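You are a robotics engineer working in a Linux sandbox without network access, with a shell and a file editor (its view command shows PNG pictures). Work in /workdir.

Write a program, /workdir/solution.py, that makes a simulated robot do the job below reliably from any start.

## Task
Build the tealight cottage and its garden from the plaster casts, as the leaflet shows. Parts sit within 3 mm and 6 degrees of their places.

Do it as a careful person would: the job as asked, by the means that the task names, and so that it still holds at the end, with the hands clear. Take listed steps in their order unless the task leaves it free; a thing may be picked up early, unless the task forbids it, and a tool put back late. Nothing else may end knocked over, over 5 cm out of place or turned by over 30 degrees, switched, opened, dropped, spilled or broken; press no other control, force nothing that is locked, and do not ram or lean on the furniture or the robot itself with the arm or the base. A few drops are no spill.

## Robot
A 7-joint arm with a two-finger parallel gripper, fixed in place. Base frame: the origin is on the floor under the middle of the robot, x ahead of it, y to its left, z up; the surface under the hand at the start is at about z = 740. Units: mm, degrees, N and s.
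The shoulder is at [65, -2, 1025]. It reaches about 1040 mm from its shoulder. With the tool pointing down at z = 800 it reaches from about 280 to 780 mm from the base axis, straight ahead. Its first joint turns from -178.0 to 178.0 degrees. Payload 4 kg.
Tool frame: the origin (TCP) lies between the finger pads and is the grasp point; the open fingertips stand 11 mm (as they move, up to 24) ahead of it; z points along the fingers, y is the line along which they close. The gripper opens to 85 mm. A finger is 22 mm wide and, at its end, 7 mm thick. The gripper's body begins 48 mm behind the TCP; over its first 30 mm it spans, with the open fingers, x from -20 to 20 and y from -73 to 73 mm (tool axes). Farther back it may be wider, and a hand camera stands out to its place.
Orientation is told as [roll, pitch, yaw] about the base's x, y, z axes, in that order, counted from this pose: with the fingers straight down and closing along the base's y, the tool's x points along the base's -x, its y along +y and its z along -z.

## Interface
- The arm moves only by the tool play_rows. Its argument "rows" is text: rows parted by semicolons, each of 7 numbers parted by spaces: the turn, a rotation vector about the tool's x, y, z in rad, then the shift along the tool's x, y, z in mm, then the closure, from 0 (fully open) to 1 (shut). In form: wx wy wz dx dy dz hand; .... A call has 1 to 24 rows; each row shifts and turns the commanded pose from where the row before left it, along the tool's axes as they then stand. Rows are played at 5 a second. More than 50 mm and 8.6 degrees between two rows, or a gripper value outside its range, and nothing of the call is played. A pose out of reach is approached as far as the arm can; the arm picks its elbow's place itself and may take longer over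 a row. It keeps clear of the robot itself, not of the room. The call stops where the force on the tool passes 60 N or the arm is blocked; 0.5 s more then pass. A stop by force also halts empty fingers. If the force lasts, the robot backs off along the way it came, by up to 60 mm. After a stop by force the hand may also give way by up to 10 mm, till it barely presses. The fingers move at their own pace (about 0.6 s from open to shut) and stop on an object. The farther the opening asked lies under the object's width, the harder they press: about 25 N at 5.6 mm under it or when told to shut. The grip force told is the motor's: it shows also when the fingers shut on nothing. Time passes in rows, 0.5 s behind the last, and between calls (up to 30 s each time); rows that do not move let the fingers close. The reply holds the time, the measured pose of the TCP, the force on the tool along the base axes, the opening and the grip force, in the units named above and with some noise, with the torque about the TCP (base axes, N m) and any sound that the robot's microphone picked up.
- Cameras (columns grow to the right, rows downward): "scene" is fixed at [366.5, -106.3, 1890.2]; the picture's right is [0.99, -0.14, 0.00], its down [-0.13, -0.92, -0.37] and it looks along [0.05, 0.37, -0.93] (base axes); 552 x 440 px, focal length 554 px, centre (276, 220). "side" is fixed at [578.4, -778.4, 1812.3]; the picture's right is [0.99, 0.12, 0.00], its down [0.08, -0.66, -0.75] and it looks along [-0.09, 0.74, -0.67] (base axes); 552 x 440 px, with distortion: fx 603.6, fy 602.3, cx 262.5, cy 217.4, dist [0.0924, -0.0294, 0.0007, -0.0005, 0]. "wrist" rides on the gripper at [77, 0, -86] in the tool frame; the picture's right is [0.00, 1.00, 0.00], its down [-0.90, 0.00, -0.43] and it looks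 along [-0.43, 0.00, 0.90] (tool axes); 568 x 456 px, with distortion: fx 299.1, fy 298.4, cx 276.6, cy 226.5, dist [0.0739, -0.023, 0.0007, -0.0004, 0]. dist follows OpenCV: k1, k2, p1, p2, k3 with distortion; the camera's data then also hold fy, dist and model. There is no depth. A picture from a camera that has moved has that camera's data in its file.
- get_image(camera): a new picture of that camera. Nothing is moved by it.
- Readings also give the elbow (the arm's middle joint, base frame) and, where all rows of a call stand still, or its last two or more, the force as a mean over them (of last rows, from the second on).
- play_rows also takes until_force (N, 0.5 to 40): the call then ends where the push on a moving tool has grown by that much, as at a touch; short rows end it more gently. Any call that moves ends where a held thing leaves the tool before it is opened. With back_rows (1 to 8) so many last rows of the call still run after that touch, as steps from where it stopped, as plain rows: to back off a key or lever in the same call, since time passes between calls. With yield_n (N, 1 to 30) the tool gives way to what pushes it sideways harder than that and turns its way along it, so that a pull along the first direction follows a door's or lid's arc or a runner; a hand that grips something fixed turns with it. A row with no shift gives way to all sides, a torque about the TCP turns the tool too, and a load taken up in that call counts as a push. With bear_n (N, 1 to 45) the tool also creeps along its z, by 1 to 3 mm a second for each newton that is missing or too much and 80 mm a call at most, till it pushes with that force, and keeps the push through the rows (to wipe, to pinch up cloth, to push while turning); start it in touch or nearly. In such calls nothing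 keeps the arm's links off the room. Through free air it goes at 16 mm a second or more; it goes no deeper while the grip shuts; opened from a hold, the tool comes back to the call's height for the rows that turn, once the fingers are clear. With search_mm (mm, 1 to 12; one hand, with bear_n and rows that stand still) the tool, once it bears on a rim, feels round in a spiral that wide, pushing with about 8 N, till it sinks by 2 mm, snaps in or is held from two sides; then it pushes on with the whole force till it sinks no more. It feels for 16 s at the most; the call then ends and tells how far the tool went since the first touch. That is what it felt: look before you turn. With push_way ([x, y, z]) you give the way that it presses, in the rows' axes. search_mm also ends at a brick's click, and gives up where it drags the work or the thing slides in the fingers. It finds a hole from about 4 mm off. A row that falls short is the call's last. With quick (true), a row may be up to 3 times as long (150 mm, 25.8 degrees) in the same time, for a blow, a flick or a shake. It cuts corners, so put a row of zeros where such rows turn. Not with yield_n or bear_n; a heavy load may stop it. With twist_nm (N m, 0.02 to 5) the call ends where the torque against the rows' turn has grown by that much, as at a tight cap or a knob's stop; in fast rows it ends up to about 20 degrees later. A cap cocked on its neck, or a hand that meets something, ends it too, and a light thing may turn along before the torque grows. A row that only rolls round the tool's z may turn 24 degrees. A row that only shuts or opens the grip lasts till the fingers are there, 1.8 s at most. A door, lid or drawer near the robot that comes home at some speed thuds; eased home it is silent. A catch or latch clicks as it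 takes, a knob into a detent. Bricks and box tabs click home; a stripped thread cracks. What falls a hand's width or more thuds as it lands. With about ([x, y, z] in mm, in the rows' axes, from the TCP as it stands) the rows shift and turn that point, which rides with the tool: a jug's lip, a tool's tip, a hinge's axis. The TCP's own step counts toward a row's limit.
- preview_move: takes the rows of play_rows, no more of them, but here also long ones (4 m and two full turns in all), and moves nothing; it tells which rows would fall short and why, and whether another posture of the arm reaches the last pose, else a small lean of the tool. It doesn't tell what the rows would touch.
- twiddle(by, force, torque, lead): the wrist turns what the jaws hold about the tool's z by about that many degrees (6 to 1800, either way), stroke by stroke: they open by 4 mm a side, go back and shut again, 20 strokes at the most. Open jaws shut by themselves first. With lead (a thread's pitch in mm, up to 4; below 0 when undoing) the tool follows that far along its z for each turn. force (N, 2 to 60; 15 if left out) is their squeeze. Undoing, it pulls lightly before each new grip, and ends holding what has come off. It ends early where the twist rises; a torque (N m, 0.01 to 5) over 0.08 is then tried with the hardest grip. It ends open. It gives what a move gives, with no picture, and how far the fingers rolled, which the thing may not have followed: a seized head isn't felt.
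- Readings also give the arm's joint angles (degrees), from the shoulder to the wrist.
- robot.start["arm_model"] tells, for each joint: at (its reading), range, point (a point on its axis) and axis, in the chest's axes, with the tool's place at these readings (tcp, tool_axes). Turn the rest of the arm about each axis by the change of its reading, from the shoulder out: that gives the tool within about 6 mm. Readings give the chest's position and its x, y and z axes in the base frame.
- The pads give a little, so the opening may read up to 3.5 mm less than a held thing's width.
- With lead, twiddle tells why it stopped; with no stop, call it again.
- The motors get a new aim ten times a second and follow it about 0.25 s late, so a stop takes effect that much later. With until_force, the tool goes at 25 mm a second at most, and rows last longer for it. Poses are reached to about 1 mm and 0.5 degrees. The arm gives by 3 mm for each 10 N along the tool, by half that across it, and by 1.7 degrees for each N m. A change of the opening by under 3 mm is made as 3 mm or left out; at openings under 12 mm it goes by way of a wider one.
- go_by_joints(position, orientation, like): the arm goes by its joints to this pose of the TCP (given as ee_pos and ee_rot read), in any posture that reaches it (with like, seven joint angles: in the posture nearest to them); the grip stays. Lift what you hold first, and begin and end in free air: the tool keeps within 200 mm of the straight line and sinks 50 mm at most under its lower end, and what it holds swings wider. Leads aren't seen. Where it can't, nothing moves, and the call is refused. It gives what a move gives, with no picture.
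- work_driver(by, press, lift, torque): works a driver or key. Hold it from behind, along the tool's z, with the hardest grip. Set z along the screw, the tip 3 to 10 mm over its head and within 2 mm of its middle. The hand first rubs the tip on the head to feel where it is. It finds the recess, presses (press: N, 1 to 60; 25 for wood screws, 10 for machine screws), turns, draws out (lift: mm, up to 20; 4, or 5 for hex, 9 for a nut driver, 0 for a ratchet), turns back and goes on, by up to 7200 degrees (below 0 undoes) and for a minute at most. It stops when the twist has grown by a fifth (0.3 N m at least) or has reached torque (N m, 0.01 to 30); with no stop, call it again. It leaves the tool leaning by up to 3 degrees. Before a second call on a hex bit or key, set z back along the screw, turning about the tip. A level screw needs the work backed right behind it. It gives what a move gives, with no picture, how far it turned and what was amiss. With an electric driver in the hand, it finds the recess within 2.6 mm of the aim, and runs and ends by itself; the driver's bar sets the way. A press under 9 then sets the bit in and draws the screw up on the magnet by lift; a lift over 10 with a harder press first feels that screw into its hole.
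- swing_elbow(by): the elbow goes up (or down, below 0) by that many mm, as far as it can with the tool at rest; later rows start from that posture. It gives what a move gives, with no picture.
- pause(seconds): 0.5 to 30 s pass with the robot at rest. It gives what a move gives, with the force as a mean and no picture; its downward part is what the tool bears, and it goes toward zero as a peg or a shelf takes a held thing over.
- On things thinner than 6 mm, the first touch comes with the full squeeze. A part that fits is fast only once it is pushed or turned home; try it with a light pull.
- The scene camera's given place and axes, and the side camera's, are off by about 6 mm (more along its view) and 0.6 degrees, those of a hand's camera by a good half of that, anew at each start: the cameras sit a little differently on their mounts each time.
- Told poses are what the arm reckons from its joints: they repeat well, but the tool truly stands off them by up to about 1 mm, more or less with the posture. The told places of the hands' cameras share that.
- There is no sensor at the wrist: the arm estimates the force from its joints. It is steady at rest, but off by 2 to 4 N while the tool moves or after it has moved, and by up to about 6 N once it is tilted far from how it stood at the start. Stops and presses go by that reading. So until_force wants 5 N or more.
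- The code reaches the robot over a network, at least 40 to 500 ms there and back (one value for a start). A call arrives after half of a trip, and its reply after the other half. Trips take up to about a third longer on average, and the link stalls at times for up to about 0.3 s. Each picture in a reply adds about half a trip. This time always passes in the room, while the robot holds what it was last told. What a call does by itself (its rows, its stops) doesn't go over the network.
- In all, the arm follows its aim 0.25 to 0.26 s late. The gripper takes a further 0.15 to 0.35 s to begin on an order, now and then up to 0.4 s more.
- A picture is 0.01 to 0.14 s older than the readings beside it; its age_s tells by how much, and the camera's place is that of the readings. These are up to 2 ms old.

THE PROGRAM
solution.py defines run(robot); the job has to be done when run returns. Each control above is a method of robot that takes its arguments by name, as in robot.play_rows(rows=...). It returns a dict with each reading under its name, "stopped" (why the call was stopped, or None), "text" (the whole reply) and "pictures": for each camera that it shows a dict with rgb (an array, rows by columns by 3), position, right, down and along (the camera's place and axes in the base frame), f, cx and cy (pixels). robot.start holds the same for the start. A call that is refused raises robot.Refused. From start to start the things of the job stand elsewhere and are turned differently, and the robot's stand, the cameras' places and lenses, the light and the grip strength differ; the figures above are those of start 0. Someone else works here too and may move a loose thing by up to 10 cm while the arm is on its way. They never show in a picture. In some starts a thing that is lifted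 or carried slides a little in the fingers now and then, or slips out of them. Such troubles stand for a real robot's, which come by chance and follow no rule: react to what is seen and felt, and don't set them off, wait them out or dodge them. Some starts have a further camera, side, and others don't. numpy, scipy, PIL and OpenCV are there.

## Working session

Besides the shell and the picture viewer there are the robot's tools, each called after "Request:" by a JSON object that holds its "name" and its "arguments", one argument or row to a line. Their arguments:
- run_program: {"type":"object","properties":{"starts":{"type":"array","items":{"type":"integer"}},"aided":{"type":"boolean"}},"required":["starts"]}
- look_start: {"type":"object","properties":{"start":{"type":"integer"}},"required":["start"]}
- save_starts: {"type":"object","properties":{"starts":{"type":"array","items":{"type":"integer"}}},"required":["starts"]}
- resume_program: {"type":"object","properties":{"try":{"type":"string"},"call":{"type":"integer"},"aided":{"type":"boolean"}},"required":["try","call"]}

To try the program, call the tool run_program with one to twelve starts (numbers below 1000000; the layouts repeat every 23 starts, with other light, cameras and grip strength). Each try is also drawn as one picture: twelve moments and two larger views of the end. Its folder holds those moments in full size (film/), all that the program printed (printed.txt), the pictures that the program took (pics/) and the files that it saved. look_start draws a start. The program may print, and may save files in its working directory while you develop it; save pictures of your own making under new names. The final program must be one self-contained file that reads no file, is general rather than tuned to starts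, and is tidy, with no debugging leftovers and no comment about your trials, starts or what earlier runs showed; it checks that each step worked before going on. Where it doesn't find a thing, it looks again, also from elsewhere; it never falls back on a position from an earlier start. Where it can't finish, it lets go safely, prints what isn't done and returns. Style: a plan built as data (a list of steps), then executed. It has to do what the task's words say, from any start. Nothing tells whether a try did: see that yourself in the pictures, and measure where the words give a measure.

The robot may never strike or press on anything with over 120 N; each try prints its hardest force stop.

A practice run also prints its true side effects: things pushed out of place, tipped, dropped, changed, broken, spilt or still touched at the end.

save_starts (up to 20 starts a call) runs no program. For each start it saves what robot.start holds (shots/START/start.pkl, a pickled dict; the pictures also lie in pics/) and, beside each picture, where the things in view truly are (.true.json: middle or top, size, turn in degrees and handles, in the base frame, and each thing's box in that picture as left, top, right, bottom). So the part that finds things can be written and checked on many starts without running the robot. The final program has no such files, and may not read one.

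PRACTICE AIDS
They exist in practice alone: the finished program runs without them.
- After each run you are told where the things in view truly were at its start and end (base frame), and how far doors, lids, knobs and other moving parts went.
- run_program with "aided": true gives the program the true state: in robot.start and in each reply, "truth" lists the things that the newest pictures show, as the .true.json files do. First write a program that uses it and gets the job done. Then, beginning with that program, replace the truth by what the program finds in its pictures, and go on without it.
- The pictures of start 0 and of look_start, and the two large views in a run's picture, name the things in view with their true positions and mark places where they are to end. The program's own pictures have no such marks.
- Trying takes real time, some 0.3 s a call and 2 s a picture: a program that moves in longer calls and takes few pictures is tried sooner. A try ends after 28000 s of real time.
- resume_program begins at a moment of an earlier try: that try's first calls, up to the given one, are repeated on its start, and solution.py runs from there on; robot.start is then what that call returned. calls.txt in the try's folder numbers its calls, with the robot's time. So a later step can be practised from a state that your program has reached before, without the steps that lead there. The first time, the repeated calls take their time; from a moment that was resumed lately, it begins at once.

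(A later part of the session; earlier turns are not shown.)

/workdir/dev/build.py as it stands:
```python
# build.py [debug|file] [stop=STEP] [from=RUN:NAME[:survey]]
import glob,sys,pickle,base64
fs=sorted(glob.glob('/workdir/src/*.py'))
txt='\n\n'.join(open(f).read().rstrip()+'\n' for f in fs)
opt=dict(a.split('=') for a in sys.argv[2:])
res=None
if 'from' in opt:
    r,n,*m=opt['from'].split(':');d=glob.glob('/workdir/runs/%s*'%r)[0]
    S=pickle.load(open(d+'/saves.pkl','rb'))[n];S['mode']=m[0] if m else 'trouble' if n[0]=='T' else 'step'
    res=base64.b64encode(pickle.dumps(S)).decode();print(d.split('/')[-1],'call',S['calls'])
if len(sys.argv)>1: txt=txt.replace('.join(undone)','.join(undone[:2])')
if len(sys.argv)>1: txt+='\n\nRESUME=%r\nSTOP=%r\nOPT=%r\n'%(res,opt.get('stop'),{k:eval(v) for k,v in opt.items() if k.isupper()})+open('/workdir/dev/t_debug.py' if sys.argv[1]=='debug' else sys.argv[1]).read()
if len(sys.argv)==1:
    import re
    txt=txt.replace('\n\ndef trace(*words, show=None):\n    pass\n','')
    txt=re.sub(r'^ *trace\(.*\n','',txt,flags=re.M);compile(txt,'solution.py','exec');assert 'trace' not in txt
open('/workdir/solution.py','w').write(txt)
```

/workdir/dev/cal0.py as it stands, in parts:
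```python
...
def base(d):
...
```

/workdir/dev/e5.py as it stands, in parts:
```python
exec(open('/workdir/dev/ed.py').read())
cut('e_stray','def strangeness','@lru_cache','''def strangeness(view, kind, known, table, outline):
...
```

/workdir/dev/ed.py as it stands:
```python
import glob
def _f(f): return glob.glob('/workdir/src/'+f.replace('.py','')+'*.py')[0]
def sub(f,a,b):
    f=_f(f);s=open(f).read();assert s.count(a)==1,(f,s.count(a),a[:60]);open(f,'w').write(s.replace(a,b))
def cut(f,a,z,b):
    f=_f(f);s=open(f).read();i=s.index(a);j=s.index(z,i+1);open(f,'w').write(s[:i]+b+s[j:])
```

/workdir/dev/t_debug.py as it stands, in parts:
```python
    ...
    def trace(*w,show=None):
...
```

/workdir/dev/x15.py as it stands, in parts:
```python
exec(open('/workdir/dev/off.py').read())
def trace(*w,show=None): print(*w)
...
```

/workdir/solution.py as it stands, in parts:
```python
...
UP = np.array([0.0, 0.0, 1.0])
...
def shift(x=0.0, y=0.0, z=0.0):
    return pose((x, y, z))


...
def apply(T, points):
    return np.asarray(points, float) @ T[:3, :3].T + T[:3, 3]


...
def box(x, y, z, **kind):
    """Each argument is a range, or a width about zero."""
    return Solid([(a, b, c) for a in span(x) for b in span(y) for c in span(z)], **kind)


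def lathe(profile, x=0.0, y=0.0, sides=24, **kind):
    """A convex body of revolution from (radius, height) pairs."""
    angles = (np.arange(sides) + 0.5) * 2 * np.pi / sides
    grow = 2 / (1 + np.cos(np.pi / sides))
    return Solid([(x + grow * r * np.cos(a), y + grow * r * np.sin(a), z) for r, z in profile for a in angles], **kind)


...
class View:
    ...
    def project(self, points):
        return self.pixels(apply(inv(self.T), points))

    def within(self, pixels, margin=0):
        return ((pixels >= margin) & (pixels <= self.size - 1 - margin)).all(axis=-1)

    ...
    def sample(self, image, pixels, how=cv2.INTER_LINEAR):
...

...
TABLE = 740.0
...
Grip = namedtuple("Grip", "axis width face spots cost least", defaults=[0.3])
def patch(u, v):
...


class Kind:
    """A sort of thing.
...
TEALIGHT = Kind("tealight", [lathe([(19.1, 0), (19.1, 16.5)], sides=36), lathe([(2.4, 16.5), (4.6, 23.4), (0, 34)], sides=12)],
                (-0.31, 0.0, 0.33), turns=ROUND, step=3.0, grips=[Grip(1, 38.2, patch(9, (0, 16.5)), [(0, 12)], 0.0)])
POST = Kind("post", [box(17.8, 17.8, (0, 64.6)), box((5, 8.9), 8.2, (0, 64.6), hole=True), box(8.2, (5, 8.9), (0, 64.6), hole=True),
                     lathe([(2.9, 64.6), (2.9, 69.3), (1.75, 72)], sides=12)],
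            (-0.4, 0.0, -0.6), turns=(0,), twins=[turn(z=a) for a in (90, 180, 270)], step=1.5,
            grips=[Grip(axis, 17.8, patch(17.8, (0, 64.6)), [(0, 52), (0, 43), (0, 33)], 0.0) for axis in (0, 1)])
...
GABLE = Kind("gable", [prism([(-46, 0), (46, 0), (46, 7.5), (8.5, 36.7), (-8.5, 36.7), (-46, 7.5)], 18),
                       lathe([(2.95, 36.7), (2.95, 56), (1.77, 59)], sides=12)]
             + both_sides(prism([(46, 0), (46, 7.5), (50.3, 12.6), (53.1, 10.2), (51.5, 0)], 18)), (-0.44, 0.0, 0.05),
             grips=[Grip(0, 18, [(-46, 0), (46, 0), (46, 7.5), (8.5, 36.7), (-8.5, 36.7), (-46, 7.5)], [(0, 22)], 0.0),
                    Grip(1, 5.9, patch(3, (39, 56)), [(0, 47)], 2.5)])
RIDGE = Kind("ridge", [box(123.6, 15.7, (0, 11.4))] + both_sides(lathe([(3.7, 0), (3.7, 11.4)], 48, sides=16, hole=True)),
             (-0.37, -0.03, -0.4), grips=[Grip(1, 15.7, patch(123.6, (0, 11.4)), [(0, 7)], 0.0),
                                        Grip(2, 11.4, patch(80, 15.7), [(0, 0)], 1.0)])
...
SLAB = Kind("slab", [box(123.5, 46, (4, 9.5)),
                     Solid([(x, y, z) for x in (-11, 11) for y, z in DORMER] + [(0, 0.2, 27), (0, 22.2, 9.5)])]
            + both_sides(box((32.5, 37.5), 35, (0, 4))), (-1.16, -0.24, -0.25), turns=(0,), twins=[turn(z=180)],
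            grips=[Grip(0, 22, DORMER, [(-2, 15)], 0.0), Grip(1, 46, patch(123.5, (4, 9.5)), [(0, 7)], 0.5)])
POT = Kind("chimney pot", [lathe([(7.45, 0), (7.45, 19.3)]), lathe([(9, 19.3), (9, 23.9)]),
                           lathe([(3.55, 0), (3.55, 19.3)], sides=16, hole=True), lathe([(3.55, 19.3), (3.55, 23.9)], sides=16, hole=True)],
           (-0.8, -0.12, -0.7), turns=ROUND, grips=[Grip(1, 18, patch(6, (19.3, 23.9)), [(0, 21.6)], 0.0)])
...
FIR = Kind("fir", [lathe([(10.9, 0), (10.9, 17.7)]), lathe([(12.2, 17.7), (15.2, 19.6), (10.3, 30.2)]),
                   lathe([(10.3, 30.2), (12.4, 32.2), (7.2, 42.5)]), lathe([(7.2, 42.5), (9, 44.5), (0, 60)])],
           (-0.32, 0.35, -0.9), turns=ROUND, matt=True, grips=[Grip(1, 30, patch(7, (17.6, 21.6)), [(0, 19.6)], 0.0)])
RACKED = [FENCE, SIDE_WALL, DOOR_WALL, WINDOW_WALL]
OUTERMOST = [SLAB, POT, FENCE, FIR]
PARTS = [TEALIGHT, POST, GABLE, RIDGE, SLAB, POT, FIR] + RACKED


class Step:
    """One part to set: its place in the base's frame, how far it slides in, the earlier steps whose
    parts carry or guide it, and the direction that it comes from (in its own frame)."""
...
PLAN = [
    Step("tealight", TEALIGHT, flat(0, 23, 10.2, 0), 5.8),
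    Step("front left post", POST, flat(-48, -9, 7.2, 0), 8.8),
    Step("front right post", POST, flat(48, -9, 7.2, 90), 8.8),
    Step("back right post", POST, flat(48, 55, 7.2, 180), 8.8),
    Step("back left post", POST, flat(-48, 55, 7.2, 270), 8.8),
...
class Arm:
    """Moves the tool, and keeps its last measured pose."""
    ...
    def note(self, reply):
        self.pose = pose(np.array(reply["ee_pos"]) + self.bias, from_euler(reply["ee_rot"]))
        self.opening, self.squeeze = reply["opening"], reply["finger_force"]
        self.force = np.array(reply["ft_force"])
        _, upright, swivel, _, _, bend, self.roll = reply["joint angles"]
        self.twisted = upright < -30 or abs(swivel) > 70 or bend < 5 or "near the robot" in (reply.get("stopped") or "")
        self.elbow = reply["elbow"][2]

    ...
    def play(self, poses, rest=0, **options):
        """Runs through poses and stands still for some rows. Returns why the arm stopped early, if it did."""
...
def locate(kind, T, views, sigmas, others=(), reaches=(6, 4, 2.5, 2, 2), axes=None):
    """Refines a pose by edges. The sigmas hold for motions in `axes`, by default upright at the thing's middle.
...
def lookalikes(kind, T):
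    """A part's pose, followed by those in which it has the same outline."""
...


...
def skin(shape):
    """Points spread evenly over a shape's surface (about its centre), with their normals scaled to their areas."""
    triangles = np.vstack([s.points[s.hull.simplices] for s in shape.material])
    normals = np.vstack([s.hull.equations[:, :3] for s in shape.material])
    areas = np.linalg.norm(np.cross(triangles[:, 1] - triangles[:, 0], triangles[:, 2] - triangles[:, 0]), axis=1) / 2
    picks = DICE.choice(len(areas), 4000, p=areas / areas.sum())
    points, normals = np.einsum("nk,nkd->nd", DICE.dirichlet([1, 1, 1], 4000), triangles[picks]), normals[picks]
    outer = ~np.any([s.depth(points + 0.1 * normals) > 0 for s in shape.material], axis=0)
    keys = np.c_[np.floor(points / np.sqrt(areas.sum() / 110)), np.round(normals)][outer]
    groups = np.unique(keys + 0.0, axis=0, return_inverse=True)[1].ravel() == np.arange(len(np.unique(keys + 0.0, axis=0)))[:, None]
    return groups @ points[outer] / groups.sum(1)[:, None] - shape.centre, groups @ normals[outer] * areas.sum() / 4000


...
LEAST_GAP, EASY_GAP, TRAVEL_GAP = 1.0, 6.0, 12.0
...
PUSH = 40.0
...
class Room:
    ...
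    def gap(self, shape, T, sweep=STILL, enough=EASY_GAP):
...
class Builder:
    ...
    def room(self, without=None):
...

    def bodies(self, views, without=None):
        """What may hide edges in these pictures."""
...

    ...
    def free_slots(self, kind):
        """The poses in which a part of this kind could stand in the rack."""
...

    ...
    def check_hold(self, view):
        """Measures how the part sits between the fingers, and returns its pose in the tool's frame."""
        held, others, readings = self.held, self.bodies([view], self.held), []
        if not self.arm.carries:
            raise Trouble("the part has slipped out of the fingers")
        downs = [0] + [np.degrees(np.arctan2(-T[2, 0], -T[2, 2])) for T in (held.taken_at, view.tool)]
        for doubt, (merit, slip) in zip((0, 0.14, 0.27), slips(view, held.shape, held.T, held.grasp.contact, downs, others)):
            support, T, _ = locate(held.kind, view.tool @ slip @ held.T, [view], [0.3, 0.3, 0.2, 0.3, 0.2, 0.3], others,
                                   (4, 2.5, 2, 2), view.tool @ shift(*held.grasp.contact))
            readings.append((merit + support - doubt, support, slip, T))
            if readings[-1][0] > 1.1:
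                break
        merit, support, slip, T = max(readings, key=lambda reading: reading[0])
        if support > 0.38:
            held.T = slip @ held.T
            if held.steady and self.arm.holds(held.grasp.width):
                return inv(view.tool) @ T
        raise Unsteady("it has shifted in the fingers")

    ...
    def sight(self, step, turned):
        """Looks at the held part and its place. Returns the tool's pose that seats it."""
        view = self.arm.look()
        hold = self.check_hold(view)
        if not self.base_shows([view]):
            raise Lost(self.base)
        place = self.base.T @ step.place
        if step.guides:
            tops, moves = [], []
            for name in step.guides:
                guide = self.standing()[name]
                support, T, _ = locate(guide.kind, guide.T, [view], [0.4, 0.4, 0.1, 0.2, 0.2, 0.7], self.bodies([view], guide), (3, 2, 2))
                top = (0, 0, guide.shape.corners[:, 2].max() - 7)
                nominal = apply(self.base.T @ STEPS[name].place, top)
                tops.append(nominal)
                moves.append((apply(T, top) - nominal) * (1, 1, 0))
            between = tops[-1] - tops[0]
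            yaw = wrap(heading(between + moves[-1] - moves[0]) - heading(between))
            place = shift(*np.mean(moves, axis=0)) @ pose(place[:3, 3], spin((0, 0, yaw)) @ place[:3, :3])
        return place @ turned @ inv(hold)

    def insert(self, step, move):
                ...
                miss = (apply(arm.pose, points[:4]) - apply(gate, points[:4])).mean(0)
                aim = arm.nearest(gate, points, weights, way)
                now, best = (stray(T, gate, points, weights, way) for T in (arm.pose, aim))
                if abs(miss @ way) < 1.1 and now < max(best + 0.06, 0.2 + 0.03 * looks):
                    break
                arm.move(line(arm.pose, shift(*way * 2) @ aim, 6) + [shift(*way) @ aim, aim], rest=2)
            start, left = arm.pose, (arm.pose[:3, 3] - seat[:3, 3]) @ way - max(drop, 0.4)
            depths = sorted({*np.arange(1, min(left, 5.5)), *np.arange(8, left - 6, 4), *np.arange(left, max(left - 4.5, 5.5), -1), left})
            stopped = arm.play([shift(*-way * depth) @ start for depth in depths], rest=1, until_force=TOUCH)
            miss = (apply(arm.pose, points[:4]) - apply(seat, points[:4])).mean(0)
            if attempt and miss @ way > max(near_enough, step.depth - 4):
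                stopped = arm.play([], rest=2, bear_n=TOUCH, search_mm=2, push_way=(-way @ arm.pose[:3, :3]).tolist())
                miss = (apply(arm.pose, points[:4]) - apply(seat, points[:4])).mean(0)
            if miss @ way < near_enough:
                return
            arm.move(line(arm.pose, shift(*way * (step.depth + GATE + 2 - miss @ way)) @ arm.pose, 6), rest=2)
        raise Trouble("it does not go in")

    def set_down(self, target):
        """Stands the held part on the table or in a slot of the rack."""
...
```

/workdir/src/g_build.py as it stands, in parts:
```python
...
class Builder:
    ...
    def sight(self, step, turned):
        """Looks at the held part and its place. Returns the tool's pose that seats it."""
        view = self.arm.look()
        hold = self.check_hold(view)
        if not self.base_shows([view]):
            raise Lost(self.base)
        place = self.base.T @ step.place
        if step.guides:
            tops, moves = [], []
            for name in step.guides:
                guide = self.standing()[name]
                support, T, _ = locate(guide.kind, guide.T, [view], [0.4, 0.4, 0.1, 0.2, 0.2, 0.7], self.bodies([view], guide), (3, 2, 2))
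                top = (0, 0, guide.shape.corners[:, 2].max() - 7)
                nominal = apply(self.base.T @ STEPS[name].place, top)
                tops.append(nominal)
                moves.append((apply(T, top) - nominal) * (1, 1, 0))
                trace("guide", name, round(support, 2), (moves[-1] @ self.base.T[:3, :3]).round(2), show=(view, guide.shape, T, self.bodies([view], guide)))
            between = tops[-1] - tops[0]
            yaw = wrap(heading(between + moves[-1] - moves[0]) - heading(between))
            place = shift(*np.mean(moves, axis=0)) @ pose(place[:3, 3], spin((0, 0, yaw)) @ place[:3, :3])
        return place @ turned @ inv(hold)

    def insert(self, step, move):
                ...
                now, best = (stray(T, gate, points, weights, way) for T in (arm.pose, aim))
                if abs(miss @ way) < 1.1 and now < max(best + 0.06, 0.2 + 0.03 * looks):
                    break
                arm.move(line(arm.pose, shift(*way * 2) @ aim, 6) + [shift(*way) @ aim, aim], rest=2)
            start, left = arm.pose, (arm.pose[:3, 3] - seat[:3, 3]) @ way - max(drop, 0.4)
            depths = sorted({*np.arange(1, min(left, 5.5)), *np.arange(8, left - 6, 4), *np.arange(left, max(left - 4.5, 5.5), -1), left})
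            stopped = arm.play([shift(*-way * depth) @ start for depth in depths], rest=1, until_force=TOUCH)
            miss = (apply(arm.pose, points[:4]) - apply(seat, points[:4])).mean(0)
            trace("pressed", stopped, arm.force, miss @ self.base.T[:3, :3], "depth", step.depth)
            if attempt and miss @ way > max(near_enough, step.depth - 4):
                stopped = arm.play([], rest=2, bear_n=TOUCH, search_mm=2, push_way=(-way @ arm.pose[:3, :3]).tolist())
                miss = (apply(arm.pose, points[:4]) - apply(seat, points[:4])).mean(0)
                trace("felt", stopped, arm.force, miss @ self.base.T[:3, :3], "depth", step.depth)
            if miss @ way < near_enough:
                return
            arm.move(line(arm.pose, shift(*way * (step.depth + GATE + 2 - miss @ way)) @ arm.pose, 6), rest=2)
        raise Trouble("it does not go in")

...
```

```bash
cd /workdir && cat > /tmp/e.py <<'EOF'
exec(open('/workdir/dev/ed.py').read())
sub('g_build','''                support, T, _ = locate(guide.kind, guide.T, [view], [0.4, 0.4, 0.1, 0.2, 0.2, 0.7], self.bodies([view], guide), (3, 2, 2))
''','''                T = locate(guide.kind, guide.T, [view], [0.4, 0.4, 0.1, 0.2, 0.2, 0.7], self.bodies([view], guide), (3, 2, 2)).T
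''')
sub('g_build','trace("guide", name, round(support, 2), (moves','trace("guide", name, 0, (moves')
sub('g_build','            stopped = arm.play([shift(*-way * depth)','            arm.play([shift(*-way * depth)')
sub('g_build','                stopped = arm.play([], rest=2, bear_n','                arm.play([], rest=2, bear_n')
sub('g_build','trace("pressed", stopped, arm.force,','trace("pressed", "-", arm.force,')
sub('g_build','trace("felt", stopped, arm.force,','trace("felt", "-", arm.force,')
sub('g_build','        merit, support, slip, T = max(readings','        _, support, slip, T = max(readings')
sub('d_hand','''        self.force = np.array(reply["ft_force"])
''','')
sub('c_kit','PARTS = [TEALIGHT, POST, GABLE, RIDGE, SLAB, POT, FIR] + RACKED\n','')
EOF
python3 /tmp/e.py
python3 - <<'EOF'
s=open('/workdir/dev/t_debug.py').read()
s='''PARTS = [TEALIGHT, POST, GABLE, RIDGE, SLAB, POT, FIR] + RACKED
_note=Arm.note
def _mynote(self,reply): _note(self,reply);self.force=np.array(reply["ft_force"])
Arm.note=_mynote
'''+s
open('/workdir/dev/t_debug.py','w').write(s)
s=open('/workdir/dev/off.py').read()
s=s.replace("KINDS={","PARTS = [TEALIGHT, POST, GABLE, RIDGE, SLAB, POT, FIR] + RACKED\nKINDS={")
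open('/workdir/dev/off.py','w').write(s)
EOF
python3 dev/build.py; python3 dev/lint.py; awk 'length>130{print FILENAME":"FNR": "$0}' src/*.py | grep -v 'trace('; head -20 solution.py
```

```text
unused local __init__ layer
attrs never read set()
lines 2212 longest 141 over 130: 13
src/c_kit.py:32:     grips = [Grip(1, 6.85, patch(length, (0, 55.4)), [(0, 46), (-14, 46), (14, 46), (-length / 2 + 9, 28), (length / 2 - 9, 28)], 0.0),
src/c_kit.py:54: POST = Kind("post", [box(17.8, 17.8, (0, 64.6)), box((5, 8.9), 8.2, (0, 64.6), hole=True), box(8.2, (5, 8.9), (0, 64.6), hole=True),
src/c_kit.py:76:                            lathe([(3.55, 0), (3.55, 19.3)], sides=16, hole=True), lathe([(3.55, 19.3), (3.55, 23.9)], sides=16, hole=True)],
src/c_kit.py:81:              grips=[Grip(1, 6, patch(56, (12, 29)), [(0, 22)], 0.0), Grip(0, 56, patch(6, (0, 28)), [(0, 22), (0, 8)], 0.5, 0.12)])
src/e_stray.py:48:     groups = np.unique(keys + 0.0, axis=0, return_inverse=True)[1].ravel() == np.arange(len(np.unique(keys + 0.0, axis=0)))[:, None]
src/e_stray.py:102:     shown = np.array([view.sample(mark, view.project(cells)) * view.within(view.project(cells)) for view, mark in zip(views, marks)])
src/f_plan.py:121:             free[some] = (T[some][:, 2, :3] @ corners[ConvexHull(corners).vertices].T).min(1) + T[some][:, 2, 3] > TABLE + LEAST_GAP
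src/f_plan.py:189:             if part.gap(hand, start, 10 * way) < LEAST_GAP and min(room.gap(hand, start, s) for s in (80 * UP, PUSH * way)) > LEAST_GAP:
src/g_build.py:247:         guesses = [shift(z=apply(thing.T, corners)[:, 2].min() - apply(T, corners)[:, 2].min()) @ T for T in lookalikes(kind, thing.T)]
src/g_build.py:251:             fits = [surest(locate(kind, about(thing.centre, yaw * UP) @ T, views, sigmas, others, reaches) for yaw in yaws) for T in guesses]
src/g_build.py:452:             depths = sorted({*np.arange(1, min(left, 5.5)), *np.arange(8, left - 6, 4), *np.arange(left, max(left - 4.5, 5.5), -1), left})
src/g_build.py:497:         return self.set_down(next((T for T in map(suiting, (self.free_slots(kind), poses[:12], poses)) if T is not None), as_held))
src/g_build.py:512:             fits = [locate(step.kind, T, views, [1.5, 1.5, 1.5, 1.5, 1.5, 2], others, (5, 3, 2, 2)) for T in lookalikes(step.kind, place.T)]
import contextlib
import itertools
from collections import Counter, namedtuple
from functools import cached_property, lru_cache

import cv2
import numpy as np
from scipy.spatial import ConvexHull, cKDTree
from scipy.spatial.transform import Rotation


# ---------------------------------------------------------------- geometry

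UP = np.array([0.0, 0.0, 1.0])
STILL = np.zeros(3)
TOOL_DOWN = np.diag([-1.0, 1.0, -1.0])


def unit(v):
    v = np.asarray(v, float)
```

```bash
cd /workdir && cat > /tmp/e.py <<'EOF'
exec(open('/workdir/dev/ed.py').read())
sub('0_head','import contextlib\n','''"""Builds the tealight cottage and its garden.

PLAN lists the parts in the leaflet's order, with their places on the base. The hand camera first
surveys the table and finds each thing by its outline and colour. For each step the part is then
measured closely, grasped, lined up with its place by sight, let down till it touches, and checked.
After a mishap the table is surveyed anew, and the step is tried again.

Poses are 4 x 4 matrices; lengths are in mm, angles in degrees and forces in N.
"""

import contextlib
''')
sub('c_kit','''    grips = [Grip(1, 6.85, patch(length, (0, 55.4)), [(0, 46), (-14, 46), (14, 46), (-length / 2 + 9, 28), (length / 2 - 9, 28)], 0.0),
''','''    spots = [(0, 46), (-14, 46), (14, 46), (-length / 2 + 9, 28), (length / 2 - 9, 28)]
    grips = [Grip(1, 6.85, patch(length, (0, 55.4)), spots, 0.0),
''')
sub('c_kit','''POST = Kind("post", [box(17.8, 17.8, (0, 64.6)), box((5, 8.9), 8.2, (0, 64.6), hole=True), box(8.2, (5, 8.9), (0, 64.6), hole=True),
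''','''POST = Kind("post", [box(17.8, 17.8, (0, 64.6)),
                     box((5, 8.9), 8.2, (0, 64.6), hole=True), box(8.2, (5, 8.9), (0, 64.6), hole=True),
''')
sub('c_kit','''sides=16, hole=True), lathe([(3.55, 19.3), (3.55, 23.9)], sides=16, hole=True)],''','''sides=16, hole=True),
                           lathe([(3.55, 19.3), (3.55, 23.9)], sides=16, hole=True)],''')
sub('c_kit','''[(0, 22)], 0.0), Grip(0, 56, patch(6''','''[(0, 22)], 0.0),
                    Grip(0, 56, patch(6''')
sub('e_stray','''    keys = np.c_[np.floor(points / np.sqrt(areas.sum() / 110)), np.round(normals)][outer]
    groups = np.unique(keys + 0.0, axis=0, return_inverse=True)[1].ravel() == np.arange(len(np.unique(keys + 0.0, axis=0)))[:, None]
''','''    keys = np.c_[np.floor(points / np.sqrt(areas.sum() / 110)), np.round(normals)][outer]
    labels = np.unique(keys + 0.0, axis=0, return_inverse=True)[1].ravel()
    groups = labels == np.arange(labels.max() + 1)[:, None]
''')
sub('e_stray','''    shown = np.array([view.sample(mark, view.project(cells)) * view.within(view.project(cells)) for view, mark in zip(views, marks)])
''','''    shown = np.array([view.sample(mark, view.project(cells)) * view.within(view.project(cells))
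                      for view, mark in zip(views, marks)])
''')
sub('f_plan','''            free[some] = (T[some][:, 2, :3] @ corners[ConvexHull(corners).vertices].T).min(1) + T[some][:, 2, 3] > TABLE + LEAST_GAP
''','''            lowest = (T[some][:, 2, :3] @ corners[ConvexHull(corners).vertices].T).min(1) + T[some][:, 2, 3]
            free[some] = lowest > TABLE + LEAST_GAP
''')
sub('f_plan','''            if part.gap(hand, start, 10 * way) < LEAST_GAP and min(room.gap(hand, start, s) for s in (80 * UP, PUSH * way)) > LEAST_GAP:
''','''            meets = part.gap(hand, start, 10 * way) < LEAST_GAP
            if meets and all(room.gap(hand, start, sweep) > LEAST_GAP for sweep in (80 * UP, PUSH * way)):
''')
sub('g_build','''        guesses = [shift(z=apply(thing.T, corners)[:, 2].min() - apply(T, corners)[:, 2].min()) @ T for T in lookalikes(kind, thing.T)]
''','''        bottom = apply(thing.T, corners)[:, 2].min()
        guesses = [shift(z=bottom - apply(T, corners)[:, 2].min()) @ T for T in lookalikes(kind, thing.T)]
''')
sub('g_build','''others, reaches) for yaw in yaws) for T in guesses]''','''others, reaches) for yaw in yaws)
                    for T in guesses]''')
sub('g_build','''            depths = sorted({*np.arange(1, min(left, 5.5)), *np.arange(8, left - 6, 4), *np.arange(left, max(left - 4.5, 5.5), -1), left})
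''','''            depths = sorted({*np.arange(1, min(left, 5.5)), *np.arange(8, left - 6, 4),
                             *np.arange(left, max(left - 4.5, 5.5), -1), left})
''')
sub('g_build','''        return self.set_down(next((T for T in map(suiting, (self.free_slots(kind), poses[:12], poses)) if T is not None), as_held))
''','''        suited = (T for T in map(suiting, (self.free_slots(kind), poses[:12], poses)) if T is not None)
        return self.set_down(next(suited, as_held))
''')
sub('g_build','''others, (5, 3, 2, 2)) for T in lookalikes(step.kind, place.T)]''','''others, (5, 3, 2, 2))
                    for T in lookalikes(step.kind, place.T)]''')
EOF
python3 /tmp/e.py; python3 dev/build.py; python3 dev/lint.py; python3 -c "import solution; print(len(solution.PLAN), solution.skin(solution.POT.shape)[0].shape)"; grep -n "trace\|DEBUG\|pickle\|open(" solution.py; cp solution.py dev/clean_037.py
```

```text
unused local __init__ layer
attrs never read set()
lines 2235 longest 130 over 130: 0
20 (192, 3)
```

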